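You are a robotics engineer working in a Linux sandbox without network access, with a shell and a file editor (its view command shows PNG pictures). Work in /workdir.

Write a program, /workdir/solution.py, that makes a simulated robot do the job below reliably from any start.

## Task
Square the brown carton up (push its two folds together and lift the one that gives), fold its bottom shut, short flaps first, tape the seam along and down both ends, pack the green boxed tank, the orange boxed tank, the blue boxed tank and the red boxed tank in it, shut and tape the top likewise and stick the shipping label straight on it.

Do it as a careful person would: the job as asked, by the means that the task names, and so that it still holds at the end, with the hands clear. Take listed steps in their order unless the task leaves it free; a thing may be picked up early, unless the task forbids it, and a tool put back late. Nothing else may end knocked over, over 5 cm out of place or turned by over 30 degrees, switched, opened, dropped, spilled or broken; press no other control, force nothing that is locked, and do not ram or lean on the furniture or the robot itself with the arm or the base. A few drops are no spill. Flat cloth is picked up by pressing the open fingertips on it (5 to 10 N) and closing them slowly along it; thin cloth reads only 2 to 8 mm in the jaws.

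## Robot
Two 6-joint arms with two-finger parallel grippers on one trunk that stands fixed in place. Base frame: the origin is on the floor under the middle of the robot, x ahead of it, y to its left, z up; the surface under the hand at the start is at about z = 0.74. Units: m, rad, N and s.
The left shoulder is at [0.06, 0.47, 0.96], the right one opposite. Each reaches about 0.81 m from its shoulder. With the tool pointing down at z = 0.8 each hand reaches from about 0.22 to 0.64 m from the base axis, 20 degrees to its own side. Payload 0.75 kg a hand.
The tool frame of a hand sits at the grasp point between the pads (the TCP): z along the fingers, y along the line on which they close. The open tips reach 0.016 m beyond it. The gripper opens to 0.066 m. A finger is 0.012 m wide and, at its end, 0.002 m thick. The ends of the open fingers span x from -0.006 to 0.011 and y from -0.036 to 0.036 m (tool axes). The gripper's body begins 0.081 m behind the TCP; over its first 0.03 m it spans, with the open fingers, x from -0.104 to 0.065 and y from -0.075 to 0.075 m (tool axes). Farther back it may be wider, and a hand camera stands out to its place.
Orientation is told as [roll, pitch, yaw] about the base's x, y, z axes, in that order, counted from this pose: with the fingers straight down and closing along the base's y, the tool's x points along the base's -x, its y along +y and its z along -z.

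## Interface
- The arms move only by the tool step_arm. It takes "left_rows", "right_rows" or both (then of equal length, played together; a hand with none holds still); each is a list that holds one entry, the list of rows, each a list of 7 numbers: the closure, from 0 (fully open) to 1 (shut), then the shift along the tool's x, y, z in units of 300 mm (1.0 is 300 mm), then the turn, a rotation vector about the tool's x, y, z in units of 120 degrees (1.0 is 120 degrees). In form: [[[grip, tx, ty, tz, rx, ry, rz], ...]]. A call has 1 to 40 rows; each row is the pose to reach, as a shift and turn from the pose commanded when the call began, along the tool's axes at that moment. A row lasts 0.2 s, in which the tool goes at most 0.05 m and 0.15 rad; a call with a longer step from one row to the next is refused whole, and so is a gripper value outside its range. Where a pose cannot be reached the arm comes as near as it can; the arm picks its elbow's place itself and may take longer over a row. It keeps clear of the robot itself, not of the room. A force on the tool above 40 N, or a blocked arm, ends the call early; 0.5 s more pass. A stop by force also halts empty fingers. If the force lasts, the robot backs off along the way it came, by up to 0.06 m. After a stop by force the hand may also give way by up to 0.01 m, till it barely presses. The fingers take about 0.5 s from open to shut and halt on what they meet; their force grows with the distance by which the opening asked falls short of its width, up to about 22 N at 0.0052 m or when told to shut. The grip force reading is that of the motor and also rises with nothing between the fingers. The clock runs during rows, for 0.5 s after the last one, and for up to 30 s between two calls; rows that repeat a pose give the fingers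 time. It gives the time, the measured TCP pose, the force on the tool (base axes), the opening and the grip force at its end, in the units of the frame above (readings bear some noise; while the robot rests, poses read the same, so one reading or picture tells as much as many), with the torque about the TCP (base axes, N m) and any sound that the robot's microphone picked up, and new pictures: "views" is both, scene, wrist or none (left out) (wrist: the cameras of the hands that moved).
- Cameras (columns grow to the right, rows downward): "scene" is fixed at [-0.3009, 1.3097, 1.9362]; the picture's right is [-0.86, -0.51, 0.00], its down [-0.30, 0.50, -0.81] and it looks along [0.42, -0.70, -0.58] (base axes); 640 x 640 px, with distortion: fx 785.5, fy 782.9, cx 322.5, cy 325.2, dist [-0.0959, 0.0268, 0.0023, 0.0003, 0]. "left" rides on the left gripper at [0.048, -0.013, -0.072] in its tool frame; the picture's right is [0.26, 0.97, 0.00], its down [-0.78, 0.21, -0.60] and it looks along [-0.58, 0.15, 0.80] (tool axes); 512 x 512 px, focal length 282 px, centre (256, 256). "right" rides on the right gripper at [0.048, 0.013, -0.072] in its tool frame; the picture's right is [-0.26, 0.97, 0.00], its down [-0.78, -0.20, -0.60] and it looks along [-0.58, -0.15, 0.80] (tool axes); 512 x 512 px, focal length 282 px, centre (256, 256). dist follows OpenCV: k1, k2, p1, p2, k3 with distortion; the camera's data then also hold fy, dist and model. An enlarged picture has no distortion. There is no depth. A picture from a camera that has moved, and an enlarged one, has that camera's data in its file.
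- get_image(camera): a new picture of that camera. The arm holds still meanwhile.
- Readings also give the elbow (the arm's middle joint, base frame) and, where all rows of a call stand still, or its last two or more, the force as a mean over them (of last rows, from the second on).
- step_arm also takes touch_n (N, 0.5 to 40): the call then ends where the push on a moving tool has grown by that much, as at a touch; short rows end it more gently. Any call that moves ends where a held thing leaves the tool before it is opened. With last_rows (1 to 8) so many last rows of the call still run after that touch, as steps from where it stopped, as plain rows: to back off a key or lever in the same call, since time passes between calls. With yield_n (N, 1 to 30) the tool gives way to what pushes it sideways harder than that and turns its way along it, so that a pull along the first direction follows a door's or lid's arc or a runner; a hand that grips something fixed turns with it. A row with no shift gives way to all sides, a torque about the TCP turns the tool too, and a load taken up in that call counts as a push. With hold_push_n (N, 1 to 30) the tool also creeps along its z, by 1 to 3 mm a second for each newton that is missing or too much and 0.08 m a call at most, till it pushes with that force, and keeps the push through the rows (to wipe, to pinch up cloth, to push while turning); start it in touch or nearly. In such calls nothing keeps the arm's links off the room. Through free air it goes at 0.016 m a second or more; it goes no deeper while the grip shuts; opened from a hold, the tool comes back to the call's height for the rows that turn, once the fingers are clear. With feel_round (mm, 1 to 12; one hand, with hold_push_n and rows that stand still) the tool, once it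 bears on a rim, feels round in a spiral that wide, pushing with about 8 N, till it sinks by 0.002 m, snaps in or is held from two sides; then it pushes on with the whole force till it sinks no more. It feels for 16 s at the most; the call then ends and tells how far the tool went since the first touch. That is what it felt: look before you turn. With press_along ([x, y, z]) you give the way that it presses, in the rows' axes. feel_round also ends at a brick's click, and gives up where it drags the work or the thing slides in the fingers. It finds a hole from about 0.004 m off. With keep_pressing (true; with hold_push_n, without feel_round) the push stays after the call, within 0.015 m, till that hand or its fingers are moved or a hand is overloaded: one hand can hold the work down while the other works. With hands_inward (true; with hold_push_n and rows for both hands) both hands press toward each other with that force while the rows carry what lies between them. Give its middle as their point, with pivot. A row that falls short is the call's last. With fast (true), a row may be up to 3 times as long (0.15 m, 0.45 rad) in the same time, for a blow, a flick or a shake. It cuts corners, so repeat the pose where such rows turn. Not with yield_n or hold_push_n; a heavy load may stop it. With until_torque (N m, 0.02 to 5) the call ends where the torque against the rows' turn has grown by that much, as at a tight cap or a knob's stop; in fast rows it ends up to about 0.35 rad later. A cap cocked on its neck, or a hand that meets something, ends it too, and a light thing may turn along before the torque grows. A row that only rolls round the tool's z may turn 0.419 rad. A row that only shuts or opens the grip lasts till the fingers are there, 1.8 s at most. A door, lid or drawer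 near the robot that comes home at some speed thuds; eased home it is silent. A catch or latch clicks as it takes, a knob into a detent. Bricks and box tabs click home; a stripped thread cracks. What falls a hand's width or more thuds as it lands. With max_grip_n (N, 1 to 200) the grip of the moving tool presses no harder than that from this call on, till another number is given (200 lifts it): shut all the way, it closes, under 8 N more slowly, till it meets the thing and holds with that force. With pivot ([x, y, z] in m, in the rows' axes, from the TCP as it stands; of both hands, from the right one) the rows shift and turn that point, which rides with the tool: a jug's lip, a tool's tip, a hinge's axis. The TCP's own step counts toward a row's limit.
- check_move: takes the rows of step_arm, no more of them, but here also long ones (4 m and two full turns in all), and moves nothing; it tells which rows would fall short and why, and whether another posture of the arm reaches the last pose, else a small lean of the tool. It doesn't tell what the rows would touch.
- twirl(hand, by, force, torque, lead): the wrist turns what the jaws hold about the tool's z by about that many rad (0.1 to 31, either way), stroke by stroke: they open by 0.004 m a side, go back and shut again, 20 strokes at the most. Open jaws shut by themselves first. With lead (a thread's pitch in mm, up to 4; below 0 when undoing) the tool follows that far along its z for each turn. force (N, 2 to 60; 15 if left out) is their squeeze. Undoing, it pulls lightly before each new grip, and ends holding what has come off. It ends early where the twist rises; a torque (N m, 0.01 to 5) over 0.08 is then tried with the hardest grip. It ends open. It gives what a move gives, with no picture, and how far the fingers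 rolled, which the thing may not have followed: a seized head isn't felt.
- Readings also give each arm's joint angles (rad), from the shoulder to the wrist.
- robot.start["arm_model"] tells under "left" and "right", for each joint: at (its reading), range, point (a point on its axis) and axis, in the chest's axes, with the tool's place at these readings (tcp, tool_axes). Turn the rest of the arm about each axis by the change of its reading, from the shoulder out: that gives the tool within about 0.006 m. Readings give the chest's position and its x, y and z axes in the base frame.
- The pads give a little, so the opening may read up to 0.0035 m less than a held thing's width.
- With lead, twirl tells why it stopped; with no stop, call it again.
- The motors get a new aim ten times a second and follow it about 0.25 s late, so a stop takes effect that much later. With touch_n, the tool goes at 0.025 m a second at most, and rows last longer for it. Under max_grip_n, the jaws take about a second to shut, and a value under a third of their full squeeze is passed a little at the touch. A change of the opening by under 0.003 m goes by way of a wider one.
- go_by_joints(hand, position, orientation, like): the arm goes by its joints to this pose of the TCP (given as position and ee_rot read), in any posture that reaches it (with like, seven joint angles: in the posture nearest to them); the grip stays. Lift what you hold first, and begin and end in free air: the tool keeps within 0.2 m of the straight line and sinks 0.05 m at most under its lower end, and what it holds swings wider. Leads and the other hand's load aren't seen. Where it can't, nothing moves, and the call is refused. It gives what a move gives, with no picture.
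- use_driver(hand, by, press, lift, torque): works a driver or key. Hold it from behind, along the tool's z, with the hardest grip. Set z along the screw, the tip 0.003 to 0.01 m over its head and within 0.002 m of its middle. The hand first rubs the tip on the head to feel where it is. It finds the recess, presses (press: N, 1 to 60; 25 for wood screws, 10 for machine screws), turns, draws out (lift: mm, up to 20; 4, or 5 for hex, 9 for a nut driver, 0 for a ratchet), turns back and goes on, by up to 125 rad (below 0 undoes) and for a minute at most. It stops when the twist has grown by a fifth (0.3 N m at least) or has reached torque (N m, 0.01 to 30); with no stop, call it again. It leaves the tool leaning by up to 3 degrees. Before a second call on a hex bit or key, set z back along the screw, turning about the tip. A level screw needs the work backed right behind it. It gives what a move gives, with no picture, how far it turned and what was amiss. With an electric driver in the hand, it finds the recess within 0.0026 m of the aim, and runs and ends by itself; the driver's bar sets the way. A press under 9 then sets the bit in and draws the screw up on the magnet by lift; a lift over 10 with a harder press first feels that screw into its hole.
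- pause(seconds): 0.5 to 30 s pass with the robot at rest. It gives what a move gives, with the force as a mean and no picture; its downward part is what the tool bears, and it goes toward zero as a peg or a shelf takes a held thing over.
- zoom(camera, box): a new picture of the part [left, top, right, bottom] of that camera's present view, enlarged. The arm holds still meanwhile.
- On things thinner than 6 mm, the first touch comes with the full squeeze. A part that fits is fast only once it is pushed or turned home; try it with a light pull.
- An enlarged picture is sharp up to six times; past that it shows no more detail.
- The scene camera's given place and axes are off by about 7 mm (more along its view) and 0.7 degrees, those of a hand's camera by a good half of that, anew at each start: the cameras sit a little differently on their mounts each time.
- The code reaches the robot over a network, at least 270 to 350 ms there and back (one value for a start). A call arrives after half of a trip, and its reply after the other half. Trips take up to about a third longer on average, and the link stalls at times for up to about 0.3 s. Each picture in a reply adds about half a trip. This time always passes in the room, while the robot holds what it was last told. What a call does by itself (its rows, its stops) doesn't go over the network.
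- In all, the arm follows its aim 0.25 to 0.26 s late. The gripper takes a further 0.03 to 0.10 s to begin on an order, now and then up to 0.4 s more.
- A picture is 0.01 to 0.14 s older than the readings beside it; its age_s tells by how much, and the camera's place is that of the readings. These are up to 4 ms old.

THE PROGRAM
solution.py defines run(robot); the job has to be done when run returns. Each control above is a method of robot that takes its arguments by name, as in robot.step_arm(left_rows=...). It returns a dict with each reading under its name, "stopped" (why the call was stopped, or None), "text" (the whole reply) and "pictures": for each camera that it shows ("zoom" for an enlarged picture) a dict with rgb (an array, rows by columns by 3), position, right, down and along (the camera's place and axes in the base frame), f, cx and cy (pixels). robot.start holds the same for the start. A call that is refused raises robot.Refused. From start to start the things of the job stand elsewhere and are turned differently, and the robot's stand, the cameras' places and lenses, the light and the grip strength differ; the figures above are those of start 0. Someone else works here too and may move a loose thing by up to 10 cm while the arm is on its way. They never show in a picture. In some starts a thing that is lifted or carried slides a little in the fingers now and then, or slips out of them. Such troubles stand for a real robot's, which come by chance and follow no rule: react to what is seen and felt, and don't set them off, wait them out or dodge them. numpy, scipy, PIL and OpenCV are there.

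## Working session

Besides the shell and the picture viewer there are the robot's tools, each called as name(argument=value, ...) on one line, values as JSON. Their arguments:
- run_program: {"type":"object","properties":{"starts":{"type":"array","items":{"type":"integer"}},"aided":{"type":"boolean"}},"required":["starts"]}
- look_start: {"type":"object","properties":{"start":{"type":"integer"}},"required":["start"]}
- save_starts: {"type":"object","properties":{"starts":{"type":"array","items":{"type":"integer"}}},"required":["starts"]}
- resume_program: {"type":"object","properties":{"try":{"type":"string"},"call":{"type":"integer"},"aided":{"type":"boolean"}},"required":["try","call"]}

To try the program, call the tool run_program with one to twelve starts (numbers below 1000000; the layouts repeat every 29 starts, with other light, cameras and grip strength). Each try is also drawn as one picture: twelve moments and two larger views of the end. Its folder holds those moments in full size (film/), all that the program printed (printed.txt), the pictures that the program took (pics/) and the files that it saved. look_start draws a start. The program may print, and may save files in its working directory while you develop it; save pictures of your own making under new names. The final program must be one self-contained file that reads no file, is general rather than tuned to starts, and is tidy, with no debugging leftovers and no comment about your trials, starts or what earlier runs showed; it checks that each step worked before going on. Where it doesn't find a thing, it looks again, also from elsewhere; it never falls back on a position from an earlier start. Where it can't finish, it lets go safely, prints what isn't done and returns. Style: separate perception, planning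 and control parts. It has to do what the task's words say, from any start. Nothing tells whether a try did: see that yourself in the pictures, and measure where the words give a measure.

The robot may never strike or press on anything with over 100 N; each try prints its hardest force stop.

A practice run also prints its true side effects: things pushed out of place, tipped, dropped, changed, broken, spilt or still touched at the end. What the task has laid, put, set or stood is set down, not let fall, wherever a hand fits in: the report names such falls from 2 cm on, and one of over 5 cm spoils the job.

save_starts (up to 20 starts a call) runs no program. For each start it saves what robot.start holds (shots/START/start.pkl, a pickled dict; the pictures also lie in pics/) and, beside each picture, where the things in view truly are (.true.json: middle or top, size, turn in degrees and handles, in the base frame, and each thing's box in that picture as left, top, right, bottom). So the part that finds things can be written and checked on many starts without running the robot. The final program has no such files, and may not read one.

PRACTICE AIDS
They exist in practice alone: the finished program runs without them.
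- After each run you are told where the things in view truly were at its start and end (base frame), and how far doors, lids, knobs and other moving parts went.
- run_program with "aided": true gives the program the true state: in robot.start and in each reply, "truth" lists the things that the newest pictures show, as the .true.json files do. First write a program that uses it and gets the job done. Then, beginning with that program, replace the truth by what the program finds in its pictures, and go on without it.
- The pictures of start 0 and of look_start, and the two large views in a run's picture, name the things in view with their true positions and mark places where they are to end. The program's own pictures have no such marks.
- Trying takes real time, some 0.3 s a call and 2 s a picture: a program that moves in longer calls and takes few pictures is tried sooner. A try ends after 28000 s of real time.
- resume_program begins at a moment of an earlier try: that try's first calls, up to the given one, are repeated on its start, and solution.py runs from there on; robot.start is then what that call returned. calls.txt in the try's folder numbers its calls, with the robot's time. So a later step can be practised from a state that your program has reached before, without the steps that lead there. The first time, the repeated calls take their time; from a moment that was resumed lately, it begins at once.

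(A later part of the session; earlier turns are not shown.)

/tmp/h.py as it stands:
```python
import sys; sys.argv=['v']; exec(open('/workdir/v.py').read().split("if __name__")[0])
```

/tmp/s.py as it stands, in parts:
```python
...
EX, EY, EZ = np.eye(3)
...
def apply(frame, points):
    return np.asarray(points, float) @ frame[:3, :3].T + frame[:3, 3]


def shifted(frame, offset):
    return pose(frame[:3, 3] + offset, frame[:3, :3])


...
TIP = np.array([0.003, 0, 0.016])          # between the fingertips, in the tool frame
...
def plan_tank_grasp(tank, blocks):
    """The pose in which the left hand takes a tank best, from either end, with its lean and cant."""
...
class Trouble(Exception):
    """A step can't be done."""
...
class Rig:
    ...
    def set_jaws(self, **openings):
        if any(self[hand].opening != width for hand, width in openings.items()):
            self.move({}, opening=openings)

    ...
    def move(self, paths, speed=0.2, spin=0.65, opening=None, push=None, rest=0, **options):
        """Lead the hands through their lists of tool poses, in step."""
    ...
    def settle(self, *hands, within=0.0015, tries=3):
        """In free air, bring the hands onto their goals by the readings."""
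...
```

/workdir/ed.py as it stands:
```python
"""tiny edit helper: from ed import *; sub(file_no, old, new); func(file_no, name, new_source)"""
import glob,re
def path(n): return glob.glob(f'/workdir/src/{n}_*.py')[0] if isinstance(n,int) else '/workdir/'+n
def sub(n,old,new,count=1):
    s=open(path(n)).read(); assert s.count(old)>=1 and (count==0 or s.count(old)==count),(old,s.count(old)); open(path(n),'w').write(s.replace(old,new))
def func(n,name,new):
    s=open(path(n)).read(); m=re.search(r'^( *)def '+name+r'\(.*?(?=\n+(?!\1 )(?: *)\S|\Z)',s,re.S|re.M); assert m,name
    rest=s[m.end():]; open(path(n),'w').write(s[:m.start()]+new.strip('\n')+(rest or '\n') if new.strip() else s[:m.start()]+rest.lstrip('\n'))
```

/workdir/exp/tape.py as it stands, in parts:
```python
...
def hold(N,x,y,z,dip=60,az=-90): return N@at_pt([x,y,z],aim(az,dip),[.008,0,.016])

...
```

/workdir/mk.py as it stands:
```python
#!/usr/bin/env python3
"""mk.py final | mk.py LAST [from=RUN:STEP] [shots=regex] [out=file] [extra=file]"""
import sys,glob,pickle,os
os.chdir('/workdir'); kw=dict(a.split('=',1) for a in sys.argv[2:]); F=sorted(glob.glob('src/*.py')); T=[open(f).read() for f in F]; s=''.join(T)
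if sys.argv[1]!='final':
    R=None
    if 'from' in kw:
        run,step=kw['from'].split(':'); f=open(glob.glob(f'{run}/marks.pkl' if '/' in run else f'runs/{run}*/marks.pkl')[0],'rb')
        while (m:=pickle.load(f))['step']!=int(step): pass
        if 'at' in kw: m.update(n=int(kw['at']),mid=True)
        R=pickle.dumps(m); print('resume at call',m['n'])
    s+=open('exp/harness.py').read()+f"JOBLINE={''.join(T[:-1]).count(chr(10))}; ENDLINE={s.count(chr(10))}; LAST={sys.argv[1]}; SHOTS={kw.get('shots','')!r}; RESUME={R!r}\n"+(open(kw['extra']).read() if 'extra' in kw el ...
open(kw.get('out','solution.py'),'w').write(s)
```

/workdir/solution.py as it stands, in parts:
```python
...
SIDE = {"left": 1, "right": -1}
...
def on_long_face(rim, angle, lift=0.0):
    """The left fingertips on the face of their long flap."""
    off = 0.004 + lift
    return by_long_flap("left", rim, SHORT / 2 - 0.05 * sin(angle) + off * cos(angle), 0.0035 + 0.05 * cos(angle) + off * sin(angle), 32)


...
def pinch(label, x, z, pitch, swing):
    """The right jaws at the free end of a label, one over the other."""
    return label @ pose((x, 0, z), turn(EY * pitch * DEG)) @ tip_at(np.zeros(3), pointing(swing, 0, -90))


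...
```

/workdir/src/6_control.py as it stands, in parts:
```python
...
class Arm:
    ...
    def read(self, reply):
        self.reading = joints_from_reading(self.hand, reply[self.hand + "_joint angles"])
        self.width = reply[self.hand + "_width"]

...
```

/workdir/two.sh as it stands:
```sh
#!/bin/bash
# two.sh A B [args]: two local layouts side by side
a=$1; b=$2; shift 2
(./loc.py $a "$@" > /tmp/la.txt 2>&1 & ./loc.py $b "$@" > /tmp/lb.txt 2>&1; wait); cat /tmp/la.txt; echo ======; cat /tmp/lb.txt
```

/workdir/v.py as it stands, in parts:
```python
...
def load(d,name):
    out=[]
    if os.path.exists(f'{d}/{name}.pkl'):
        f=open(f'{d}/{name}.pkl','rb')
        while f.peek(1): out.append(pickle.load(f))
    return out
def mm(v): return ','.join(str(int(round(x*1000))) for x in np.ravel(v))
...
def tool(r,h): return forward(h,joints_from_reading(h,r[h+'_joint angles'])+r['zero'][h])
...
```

View /tmp/m.png

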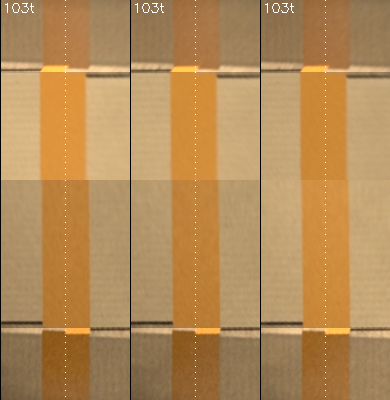

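```bash
cd /workdir; ./v.py calls 069:103 '38-60' lwfa | cut -c1-170; grep -n "def grip_tank" -A34 src/7_job.py; ./v.py seen 069:103 '38-56' | cut -c1-200
```

```text
# 103
38 515 L20,225,95 w66.1 F-3,1,1  
40 523 L18,228,49 w66.1 F0,-1,2  
41 524 L19,229,49 w66.1 F1,-1,2  
42 524 L19,230,49 w66.1 F-1,-1,1  
43 524 L20,229,48 w66.1 F1,-2,0  
44 525 L20,229,42 w66.1 F-4,5,36  
45 526 L25,231,43 w47.8 F0,-3,6 stopped in row 1 (left hand): the force on the too 
46 145 L39,225,115 w0.0 F1,0,-3  
47 145 L39,225,115 w0.0 F2,-1,-2  
48 152 L39,225,116 w65.8 F0,-1,-2  
49 515 L40,225,116 w65.8 F0,-1,0  
50 515 L20,229,96 w65.8 F1,-1,1  
52 515 L87,220,95 w65.8 F3,-3,-1  
54 523 L83,221,49 w65.8 F0,0,2  
55 524 L84,218,50 w65.8 F-1,2,0  
56 525 L84,217,26 w65.8 F1,0,1  
57 526 L84,217,25 w50.5 F0,2,4  
58 538 L86,215,87 w50.5 F2,2,-3  
59 549 L94,220,84 w50.5 F-2,3,1  
60 551 L93,222,25 w50.5 F-2,3,7  
512:def grip_tank(bench, paint, tumbled):
513-    """Shut the left jaws on a tank; one that has tumbled may lie on its side. Returns the grip's lean and cant."""
514-    rig, options = bench.rig, {"swing": 1.47, "form": [0], "unsure": [0.006 * tumbled]}
515-    rig.set_jaws(left=FULL_OPENING)
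516-    for _ in range(6):
517-        tool, lean, cant = plan_tank_grasp(bench.places[paint], bench.blocks(paint)[1:])
518-        bench.travel({"left": shifted(tool, 0.07 * EZ)}, rest=1)
519-        seen = locate(tank_parts(paint), bench.places[paint], [rig.picture("left")], **options)
520-        seen = seen if seen.good else bench.find(paint, tank_parts(paint), ["left"], 52, 0.28, **options)
521-        tool = seen.frame @ inverse(bench.places[paint]) @ tool
522-        moved = not is_near(seen.frame, bench.places[paint], 0.012, 6)
523-        bench.note(paint, level(tool @ inverse(tank_grip(lean, cant)), TABLE + TANK[2] / 2))
524-        if not moved:
525-            break
526-    rig.move({"left": shifted(tool, 0.025 * EZ)}, speed=0.08)
527-    rig.settle("left")
528-    rig.move({"left": tool}, speed=0.04)
529-    rig.set_jaws(left=0)
530-    return lean, cant
531-
532-
533-def take_tank(bench, paint, tumbled=False):
534-    """Lift a tank with the left hand; one that only canted jaws reach is first drawn nearer."""
535-    rig = bench.rig
536-    for _ in range(3):
537-        lean, cant = grip_tank(bench, paint, tumbled)
538-        if not cant:
539-            rig["left"].carry(paint, tank_grip(lean))
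540-            del bench.obstacles[paint]
541-            return rig.shift({"left": 0.06 * EZ}, speed=0.08)
542-        nearer = 0.05 * unit((SHOULDER["left"] - rig["left"].tip) * (1, 1, 0))
543-        rig.shift({"left": nearer}, speed=0.04)
544-        rig.set_jaws(left=FULL_OPENING)
545-        rig.shift({"left": 0.06 * EZ}, speed=0.08)
546-        bench.note(paint, shifted(bench.places[paint], nearer))
103 39 tank_ 0.77/43 354,276,760 -12 0 | true d-3,3,-1 -0
103 51 tank_ 1.00/58 350,295,761 173 0 | true d-3,2,0 -0
103 53 tank_ 0.98/50 346,294,761 173 0 | true d-7,1,0 -0
```

```bash
cd /workdir; cat > /tmp/w6.py <<'E'
exec(open('/tmp/h.py').read())
d='runs/069_start103'
for r in load(d,'rec'):
    if 36<=r['n']<=57:
        T=[t for t in r.get('truth') or [] if t['name']=='boxed tank' and abs(t['centre'][0]-.355)<.04 and t['centre'][1]<.33]
        print(r['n'],r['who'],r['call'],[(mm(t['centre']),t['yaw']) for t in T], mm(apply(tool(r,'left'),TIP)) if 'left_width' in r else '', round(r.get('time',0),1))
E
python3 /tmp/w6.py; ./v.py fits 069:103 '39,51' 500
```

```text
36 survey:117 step_arm [('357,273,761', -12.0)] 313,333,1001 82.9
37 survey:117 get_image [('357,273,761', -12.0)]  0
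38 grip_tank:515 step_arm [('357,273,761', -12.0)] 318,280,835 95.7
39 grip_tank:516 get_image [('357,273,761', -12.0)]  0
40 grip_tank:523 step_arm [('352,303,761', -9.0)] 316,283,789 97.7
41 grip_tank:524 step_arm [('352,303,761', -9.0)] 316,284,789 98.7
42 grip_tank:524 step_arm [('352,303,761', -9.0)] 317,285,789 99.8
43 grip_tank:524 step_arm [('352,303,761', -9.0)] 317,284,789 100.8
44 grip_tank:525 step_arm [('352,303,760', -9.0)] 318,284,783 102.5
45 grip_tank:526 step_arm [('354,298,761', -9.0)] 322,287,783 103.7
46 let_go:145 step_arm [('353,293,761', -7.0)] 337,285,855 105.9
47 let_go:145 step_arm [('353,293,761', -7.0)] 337,285,856 108.2
48 let_go:152 step_arm [('353,293,761', -7.0)] 337,285,857 109.6
49 grip_tank:515 go_by_joints [('353,293,761', -7.0)] 338,285,857 110.8
50 grip_tank:515 step_arm [('353,293,761', -7.0)] 318,284,836 112.1
51 grip_tank:516 get_image [('353,293,761', -7.0)]  0
52 grip_tank:515 step_arm [('353,293,761', -7.0)] 385,292,835 118.8
53 grip_tank:516 get_image [('353,293,761', -7.0)]  0
54 grip_tank:523 step_arm [('353,293,761', -7.0)] 381,292,790 120.8
55 grip_tank:524 step_arm [('353,293,761', -7.0)] 383,289,791 121.8
56 grip_tank:525 step_arm [('353,293,761', -7.0)] 383,288,766 123.7
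57 grip_tank:526 step_arm [('352,292,761', -8.0)] 382,288,765 125.5
103 39 tank_ 0.77/43 354,276,760 -12 0 | true d-3,3,-1 -0
103 51 tank_ 1.00/58 350,295,761 173 0 | true d-3,2,0 -0
2 pictures
```

View /tmp/m.png

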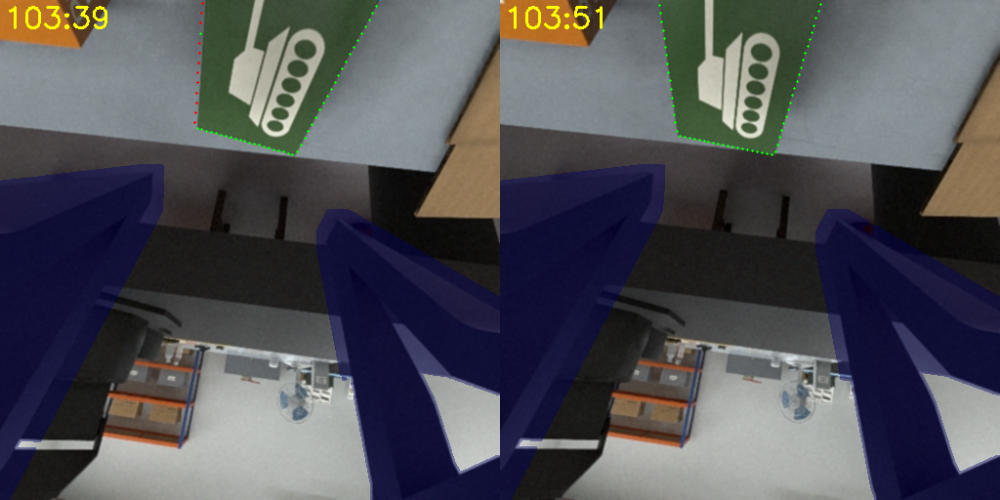

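```bash
cd /workdir; cat > /tmp/w7.py <<'E'
exec(open('/tmp/h.py').read())
Z=[]
for d in sorted(glob.glob('runs/06[3489]*')):
    R=[r for r in load(d,'rec') if 'left_width' in r]
    for a,b in zip(R,R[1:]):
        if a['who'].startswith('grip_tank') and b['who'].startswith('grip_tank') and a['left_width']>.064 and b['left_width']<.06:
            Z.append(round(apply(tool(a,'left'),TIP)[2]*1000))
import collections; print(sorted(collections.Counter(Z).items()))
E
python3 /tmp/w7.py; grep -n "GUN_NECK =" src/2_things.py; grep -n "take_tank\|grip_tank" src/7_job.py; sed -n 566,640p src/7_job.py
```

```text
[(761, 1), (763, 6), (764, 32), (765, 56), (766, 42), (767, 24), (768, 13), (769, 8), (770, 5), (771, 1), (779, 1), (783, 1)]
18:GUN_NECK = np.array([-0.04, -0.0185, -0.013])         # where the fingertips hold the handle
512:def grip_tank(bench, paint, tumbled):
533:def take_tank(bench, paint, tumbled=False):
537:        lean, cant = grip_tank(bench, paint, tumbled)
577:                take_tank(bench, paint, tumbled)
628:            take_tank(bench, paint, tumbled)

    def further(paint):
        return plan_set_down(places[paint], corner, bench.blocks(paint)[1:])

    chosen = [paint for paint in TANK_PAINTS if in_the_way(places[paint], flat)]
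    if any(further(paint)[1, 3] < NEAREST_TANK for paint in chosen):
        chosen = TANK_PAINTS
    for paint in sorted(chosen, key=lambda paint: -places[paint][1, 3]):
        place = further(paint)
        for tumbled in (False, True) * (place is not places[paint]):
            with recovering(bench):
                take_tank(bench, paint, tumbled)
                set_tank_down(bench, place)
                break


def shove_aside(bench, start, end):
    """Push the tank before along the floor with the held one. Rising helps it onto the short flap, where it would wedge."""
    for _ in range(3):
        carton = bench.places["carton"]
        way = (start, 0.008), (0.4 * start + 0.6 * end, 0.018), (end, 0.018)
        bench.rig.move({"left": [in_carton(carton, bench.rig["left"].grip, *step) for step in way]}, speed=0.04)
        if bench.check_carton("right") is carton:
            return


def stow_tank(bench, berth):
    """Lower the held tank into the carton, feeling for a gap if it meets another; shove the one before aside and set it down."""
    rig, arm = bench.rig, bench.rig["left"]

    def at(y, height):
        return in_carton(bench.places["carton"], arm.grip, y, height)

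    def sinks(y, height):
        rig.move({"left": at(y, height)}, speed=0.04)
        return arm.tool[2, 3] < arm.goal[2, 3] + 0.011

    bench.find_carton(["right"])
    bench.travel({"left": at(berth[0], 0.205)})
    rig.move({"left": [at(berth[0], 0.11), at(berth[0], 0.055)]}, speed=0.08)
    if apart(arm.tool, arm.goal)[0] > 0.015:
        raise Trouble("the tank doesn't go into the carton")
    for y in (berth[0], *np.sign(berth[0]) * np.array([0.02, 0.049, 0.006, -0.014, -0.03, -0.048, 0])):
        if sinks(y, 0.055) and sinks(y, 0.026) and sinks(y, 0.008):
            if berth[1:]:
                shove_aside(bench, y, berth[1])
                y = berth[2]
                sinks(y, 0.018)
            rig.move({"left": in_carton(bench.places["carton"], tank_grip(), y, -0.001)}, speed=0.04)
            break
        sinks(y, 0.055 if y else 0.04)
    way_out = [at(y, height) for height in (0.055, 0.11, 0.205)]
    arm.carry(None)
    rig.set_jaws(left=0.058)
    rig.move({"left": way_out[0]}, speed=0.05)
    rig.move({"left": way_out[1:]}, speed=0.12)


def pack_tank(bench, paint, berth):
    """Get a tank into the carton; after a setback, look for it there and then on the table."""
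    for tumbled in (False, True, True, True):
        with recovering(bench):
            take_tank(bench, paint, tumbled)
            stow_tank(bench, berth)
            return
        carton = bench.find_carton(["right"]).frame
        if shows_inside(paint, carton, bench.look(["left"], carton[:3, 3], 80, 0.3, azimuth=-90, spin=180)):
            return
        bench.note(paint, bench.find(paint, tank_parts(paint), ["left"], 55, 0.34, swing=1.47, form=[0], unsure=[0.006]).frame)
    raise Trouble(f"the {paint} tank can't be packed")


def pack(bench):
    """Stand the tanks side by side across the carton."""
    flare_long_flaps(bench, bring_carton(bench, PACK_SPOT))
```

```bash
cd /workdir; cat > /tmp/e2.py <<'E'
from ed import *
sub(7,'''    for _ in range(6):
        tool, lean, cant = plan_tank_grasp(''','''    for look in range(7):
        tool, lean, cant = plan_tank_grasp(''')
sub(7,'''        if not moved:
            break
    rig.move({"left": shifted(tool, 0.025 * EZ)}, speed=0.08)
    rig.settle("left")
    rig.move({"left": tool}, speed=0.04)
    rig.set_jaws(left=0)
    return lean, cant
''','''        if moved and look < 5:
            continue
        rig.move({"left": shifted(tool, 0.025 * EZ)}, speed=0.08)
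        rig.settle("left")
        rig.move({"left": tool}, speed=0.04)
        if rig["left"].tool[2, 3] < tool[2, 3] + 0.009:
            rig.set_jaws(left=0)
            return lean, cant
        rig.move({"left": shifted(tool, 0.07 * EZ)}, speed=0.08)
    raise Trouble(f"the jaws don't get round the {paint} tank")
''')
sub(2,'[-0.04, -0.0185, -0.013]','[-0.04, -0.0185, -0.016]')
E
PYTHONPATH=. python3 /tmp/e2.py; ./lint.py; ./mk.py 8 out=/tmp/s.py; time ./two.sh 16 14 q=3 | cut -c1-200 | tail -50
```

```text
unused: set()
search unused {'merit'}
2178 lines; longest 149 ; over 140: 6
seen 864s [410 -53] 138 [2 90 90 90 90 90 90 90 90] | seen 918s [406 -54] 138 [2 90 90 90 90 90 90 90 90] | FAIL 394 Trouble("the label isn't straight on the carton") stick_label:722 922s
TIGHT 528l.q6=8 530l.q6=8 276l.q6=5 272l.q6=6 437r.s=11 446r.q2=7 447r.q2=6
CONTACTS left.finger0~tank.green@18.5-573.1 left.finger1~tank.green@18.5-494.7 left.finger0~tank.blue@37.3-605.2 left.finger1~tank.blue@37.3-573.4 left.finger1~table@79.6-81.1 right.finger1~table@79.6
MOVED carton 181 green 417 orange 403 blue 354 red 445
sim 922s wall 136s
======
seen 840s [410 -65] 137 [2 90 90 90 90 90 90 90 90] | seen 894s [410 -65] 138 [2 90 90 90 90 90 90 90 90] | FAIL 383 Trouble("the label isn't straight on the carton") stick_label:722 898s
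TIGHT 276l.q6=5 272l.q6=5 272l.q2=6 437r.s=11 446r.q2=8
CONTACTS left.finger0~tank.green@16.1-545.1 left.finger1~tank.green@16.1-472.1 left.finger1~table@56.1-57.7 right.finger1~table@56.2-57.7 left.finger0~table@85.5-86.6 carton.front-bottom~right.cam@185
MOVED carton 212 green 454 orange 463 blue 379 red 505
sim 898s wall 128s
real	2m16.492s
user	4m23.001s
sys	0m0.525s
```

```bash
cd /workdir; ./mk.py final; cp -r src old/src_074; grep -n -i "print(\|open(\|pickle\|truth\|debug\|trial\|start [0-9]\|run [0-9]\|earlier\|TODO\|imwrite\|\.save" solution.py | cut -c1-170; awk 'length>140{print FILENAME":"FNR": "length}' solution.py; sed -n 1,30p solution.py; tail -22 solution.py
```

```text
1502:        earlier = []
1505:            for pictures in [new] + [earlier + new] * bool(earlier):
1506:                seen = locate(model, near, pictures, radius=0.22 if earlier else 0.13, **options)
1509:            earlier, hint = new, seen.frame if seen.support > 0.3 else near
1596:        print(f"Setback: {trouble}.")
2171:            print(f"Stopped: {trouble}. Not done: {', '.join(name for name, _ in STEPS[done:])}.")
2176:        print("The carton is packed, taped and labelled.")
solution.py:937: 143
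solution.py:941: 141
solution.py:1678: 146
solution.py:1787: 143
solution.py:1939: 149
solution.py:2127: 146
import re
from contextlib import contextmanager, suppress
from functools import partial
from itertools import product

import cv2
import numpy as np
from scipy.optimize import least_squares
from scipy.spatial.distance import cdist
from scipy.spatial.transform import Rotation

# ======================================================================
# Geometry
# ======================================================================

EX, EY, EZ = np.eye(3)
DEG = np.pi / 180


def unit(v):
    v = np.asarray(v, float)
    return v / np.linalg.norm(v)


def turn(vector):
    """Rotation matrix of a rotation vector."""
    return cv2.Rodrigues(np.asarray(vector, float))[0]


def turn_vector(matrix):
        raise Trouble("the label isn't straight on the carton")


STEPS = (("finding the things", Bench.survey), ("squaring the carton up", square_up), ("folding the bottom shut", shut_flaps),
         ("taping the bottom", tape_seam), ("turning the carton over", turn_over), ("packing the tanks", pack),
         ("folding the top shut", shut_top), ("taping the top", tape_seam), ("sticking the label on", stick_label))


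def run(robot):
    bench = Bench(robot)
    for done, (_, step) in enumerate(STEPS):
        try:
            step(bench)
        except (Trouble, robot.Refused) as trouble:
            print(f"Stopped: {trouble}. Not done: {', '.join(name for name, _ in STEPS[done:])}.")
            with suppress(Trouble, robot.Refused):
                let_go(bench)
            break
    else:
        print("The carton is packed, taped and labelled.")
    with suppress(Trouble, robot.Refused):
        bench.park(*HANDS)
```

```bash
cd /workdir; for n in 937 941 1678 1787 1939 2127; do sed -n "${n}p" solution.py; done; head -3 src/1_geometry.py; grep -n "^# [A-Z]" solution.py
```

```text
        return (min(comfort(hand, tools), 10 * clearance(hand, tools, FULL_OPENING, blocks), 0.15) - 0.001 * (abs(hold[2]) + abs(hold[1] - 44))
        merits, holds = zip(*(max(one(hand, azimuth + 90 - 90 * side, dip, lean) for dip in range(20, 69, 12) for lean in range(-60, 61, 20))
    for opened, dip, *gaps in ((50, 50, 0.066, 0.06), (68, 25, 0.05, 0.04), (76, 15, 0.04, 0.04), (84, 15, 0.052, 0.052), (92, 15, 0.066, 0.066)):
    rig.move({"left": [on_long_face(rim, angle) for angle in (75, 60, 45)] + [on_long_face(rim, 45, 0.03)]}, speed=0.08, push={"left": 0 * EZ})
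    rig.move(paths([inside_long_flaps(seen.frame, *step) for step in ((behind, 0.068), ((0.09, 0.09), 0.061), ((0.122, 0.122), 0.055))]), speed=0.04)
    rig.move({"right": [pinch(aim, *step, swing) for step in ((-0.03, 0.085, 15), (-0.032, 0.05, 15), (-0.044, 0.025, 20), (-0.048, 0.007, 28))]},
import re
from contextlib import contextmanager, suppress
from functools import partial
13:# Geometry
120:# Arm kinematics
214:# The things of the job, as lists of (paint, corners of a convex part)
322:# Perception: pictures and the fitting of shapes
579:# Perception: calibration of the arms and their cameras
643:# Planning: free travel
781:# Planning: the hands' poses on the things (angles in degrees)
1114:# Control: the arms
1439:# Control: the steps of the job
```

```bash
cd /workdir; sed -n 935,944p solution.py; sed -n 1676,1681p solution.py; sed -n 2126,2129p solution.py
```

```text
    def one(hand, *hold):
        tools = [on_wall(blend(start, end, share), hold, out) for share, out in ((0, 0.02), (0, 0), (0.5, 0), (1, 0), (1, 0.02))]
        return (min(comfort(hand, tools), 10 * clearance(hand, tools, FULL_OPENING, blocks), 0.15) - 0.001 * (abs(hold[2]) + abs(hold[1] - 44))
                + 3 * min(clearance(hand, tools[:2], FULL_OPENING, flaps), 0.004)), hold

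    def both(azimuth):
        merits, holds = zip(*(max(one(hand, azimuth + 90 - 90 * side, dip, lean) for dip in range(20, 69, 12) for lean in range(-60, 61, 20))
                              for hand, side in SIDE.items()))
        return min(merits), *holds
    return dict(zip(HANDS, best_of(both, (0, 90))))
    rig.move(loose, speed=0.02)
    rig.move(lying_cradles(frame, angle + 10), speed=0.04, push=inward(along, 4))
    for opened, dip, *gaps in ((50, 50, 0.066, 0.06), (68, 25, 0.05, 0.04), (76, 15, 0.04, 0.04), (84, 15, 0.052, 0.052), (92, 15, 0.066, 0.066)):
        rig.move(rocked_cradles(frame, opened, dip, gaps), speed=0.08, spin=0.5, opening=dict(zip(HANDS, gaps)), push=inward(along, 3))
        check_hold(rig, along)
    start, place = frame @ pose((0, -0.08, 0)), (np.clip(bench.edge + 0.12, 0.39, 0.45), -0.05)
    rig = bench.rig
    rig.move({"right": [pinch(aim, *step, swing) for step in ((-0.03, 0.085, 15), (-0.032, 0.05, 15), (-0.044, 0.025, 20), (-0.048, 0.007, 28))]},
             speed=0.03)
    rig["right"].carry(None)
```

```bash
cd /workdir; cat > /tmp/e3.py <<'E'
from ed import *
sub(5,'''blocks), 0.15) - 0.001 * (abs(hold[2]) + abs(hold[1] - 44))
''','''blocks), 0.15)
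                - 0.001 * (abs(hold[2]) + abs(hold[1] - 44))
''')
sub(5,'''dip, lean) for dip in range(20, 69, 12) for lean in range(-60, 61, 20))
                              for hand, side in SIDE.items()))''','''dip, lean)
                                  for dip in range(20, 69, 12) for lean in range(-60, 61, 20)) for hand, side in SIDE.items()))''')
sub(7,'''(76, 15, 0.04, 0.04), (84, 15, 0.052, 0.052), (92''','''(76, 15, 0.04, 0.04),
                               (84, 15, 0.052, 0.052), (92''')
sub(7,'''[on_long_face(rim, 45, 0.03)]}, speed=0.08, push''','''[on_long_face(rim, 45, 0.03)]},
             speed=0.08, push''')
sub(7,'''((0.122, 0.122), 0.055))]), speed=0.04)''','''((0.122, 0.122), 0.055))]),
             speed=0.04)''')
sub(7,'''    rig = bench.rig
    rig.move({"right": [pinch(aim, *step, swing) for step in ((-0.03, 0.085, 15), (-0.032, 0.05, 15), (-0.044, 0.025, 20), (-0.048, 0.007, 28))]},
             speed=0.03)''','''    rig, way_down = bench.rig, ((-0.03, 0.085, 15), (-0.032, 0.05, 15), (-0.044, 0.025, 20), (-0.048, 0.007, 28))
    rig.move({"right": [pinch(aim, *step, swing) for step in way_down]}, speed=0.03)''')
sub(1,'''import re
from contextlib''','''"""Erect a flat carton, tape its bottom, pack four boxed tanks in it, tape its top and label it."""

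import re
from contextlib''')
E
PYTHONPATH=. python3 /tmp/e3.py; ./lint.py; ./mk.py final; rm -rf old/src_074; cp -r src old/src_074; python3 -c "import solution"; grep -n "way_down" solution.py | cut -c1-80
```

```text
unused: set()
search unused {'merit'}
2183 lines; longest 139 ; over 140: 0
2132:    rig, way_down = bench.rig, ((-0.03, 0.085, 15), (-0.032, 0.05, 15), (-0
2133:    rig.move({"right": [pinch(aim, *step, swing) for step in way_down]}, sp
```

```bash
cd /workdir; sed -n 1,27p exp/harness.py | cut -c1-240; cat loc.py | cut -c1-200 | head -30
```

```text
# ---------------- development harness ----------------
import pickle,time,traceback,sys
np.set_printoptions(precision=4,suppress=True,linewidth=200)
LOG=open('log.txt','w'); META=open('meta.pkl','wb'); MARKS=open('marks.pkl','wb'); SEEN=open('seen.pkl','wb'); CAMS=open('cams.pkl','wb')
def log(*a): print(re.sub(' +',' ',' '.join(map(str,a))).replace('[ ','['),file=LOG,flush=True)
def mm(v): return np.round(np.asarray(v)*1000).astype(int)
def caller():
    f=sys._getframe(1)
    while f and not(JOBLINE<f.f_lineno<ENDLINE and f.f_code.co_name not in('travel','look','park','roll','lead','press','<listcomp>')): f=f.f_back
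    return f'{f.f_code.co_name}:{f.f_lineno-JOBLINE}' if f else '?'
class Rec:
    def __init__(s,robot,n=0): s._r=robot; s.start=robot.start; s.Refused=robot.Refused; s.n=n; s.f=open('rec.pkl','wb'); s.bench=None; s.last=robot.start; s.busy=False
    def __getattr__(s,name):
        def call(**k):
            s.n+=1; r=s.last=getattr(s._r,name)(**k); who=caller()
            d={a:b for a,b in r.items() if a!='pictures'}; d.update(n=s.n,call=name,args=k,wall=time.time(),who=who,zero={h:a.zero for h,a in s.bench.rig.arms.items()},carton=s.bench.places.get('carton'),grip=s.bench.rig['right'].grip)
            pickle.dump(d,s.f); s.f.flush()
            if name=='step_arm' and SHOTS and re.match(SHOTS,who) and 'LOCAL' not in globals():
                im=s.zoom(camera='scene',box=[235,225,475,465])['pictures']['zoom']['rgb']; pickle.dump(dict(n=s.n-1,who=who,rgb=cv2.resize(im,(400,400),interpolation=cv2.INTER_AREA)),CAMS); CAMS.flush()
            return r
        return call
_picture=Rig.picture
def picture(s,h):
    p=_picture(s,h); a=s[h]; p.n=s.robot.n
    pickle.dump(dict(n=p.n,who=caller(),h=h,reading=a.reading,width=a.width,beside=p.beside,truth=s.robot.last.get('truth'),f=p.focal,cx=p.centre[0]+.5,cy=p.centre[1]+.5,png=cv2.imencode('.png',p.raw)[1],cal=dict(zero=a.zero,mount=a.mount,g
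Rig.picture=picture
#!/usr/bin/env python3
"""loc.py [layout] [key=value..]: run /tmp/s.py on the local replica (folder /tmp/L<layout>); t=1,2,3 draws those times; v=az,el,span"""
import sys,os,time,traceback,pickle; sys.path.insert(0,'/workdir/sim')
os.environ['OMP_NUM_THREADS']=os.environ['OPENBLAS_NUM_THREADS']='1'
import replica,numpy as np
kw=dict(a.split('=') for a in sys.argv[1:] if '=' in a); pos=[a for a in sys.argv[1:] if '=' not in a]
times=kw.pop('t',None); views=kw.pop('v','20,35,0.8'); cols=int(kw.pop('cols',4)); px=int(kw.pop('n',330)); quiet=kw.pop('q',None); src=kw.pop('src','/tmp/s.py'); at=eval(kw.pop('c','(.42,0,.86)'))
d=f'/tmp/L{pos[0]}'+kw.pop('d',''); os.makedirs(d,exist_ok=True); os.chdir(d)
r=replica.Robot(int(pos[0]),**{k:eval(v) for k,v in kw.items()}); t0=time.time()
if 'show' in pos: r.frames=pickle.load(open('frames.pkl','rb'))
else:
    S={'LOCAL':True,'SIM':r}; exec(compile(open(src).read(),src,'exec'),S); exec(compile(open('/workdir/sim/fake.py').read(),'fake','exec'),S)
    if S['RESUME']: r.restore(pickle.loads(S['RESUME'])['sim'])
    try: S['run'](r)
    except Exception: traceback.print_exc(limit=-3)
    print(*[l.strip() for l in open('log.txt')][-int(quiet or 200):],sep=' | ')
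    print('TIGHT',*[f'{a}{b}.{c}={v:.0f}' for (a,b,c),v in S['TIGHT'].items()]); r.report(); print(f'sim {r.d.time:.0f}s wall {time.time()-t0:.0f}s'); pickle.dump(r.frames,open('frames.pkl','wb'))
if times:
    T=np.linspace(*eval(times.replace(':',','))) if ':' in times else eval('['+times+']')
    r.film(T,cols,px,views=[dict(zip(('az','el','span'),eval(v)),at=at) for v in views.split('/')])
```

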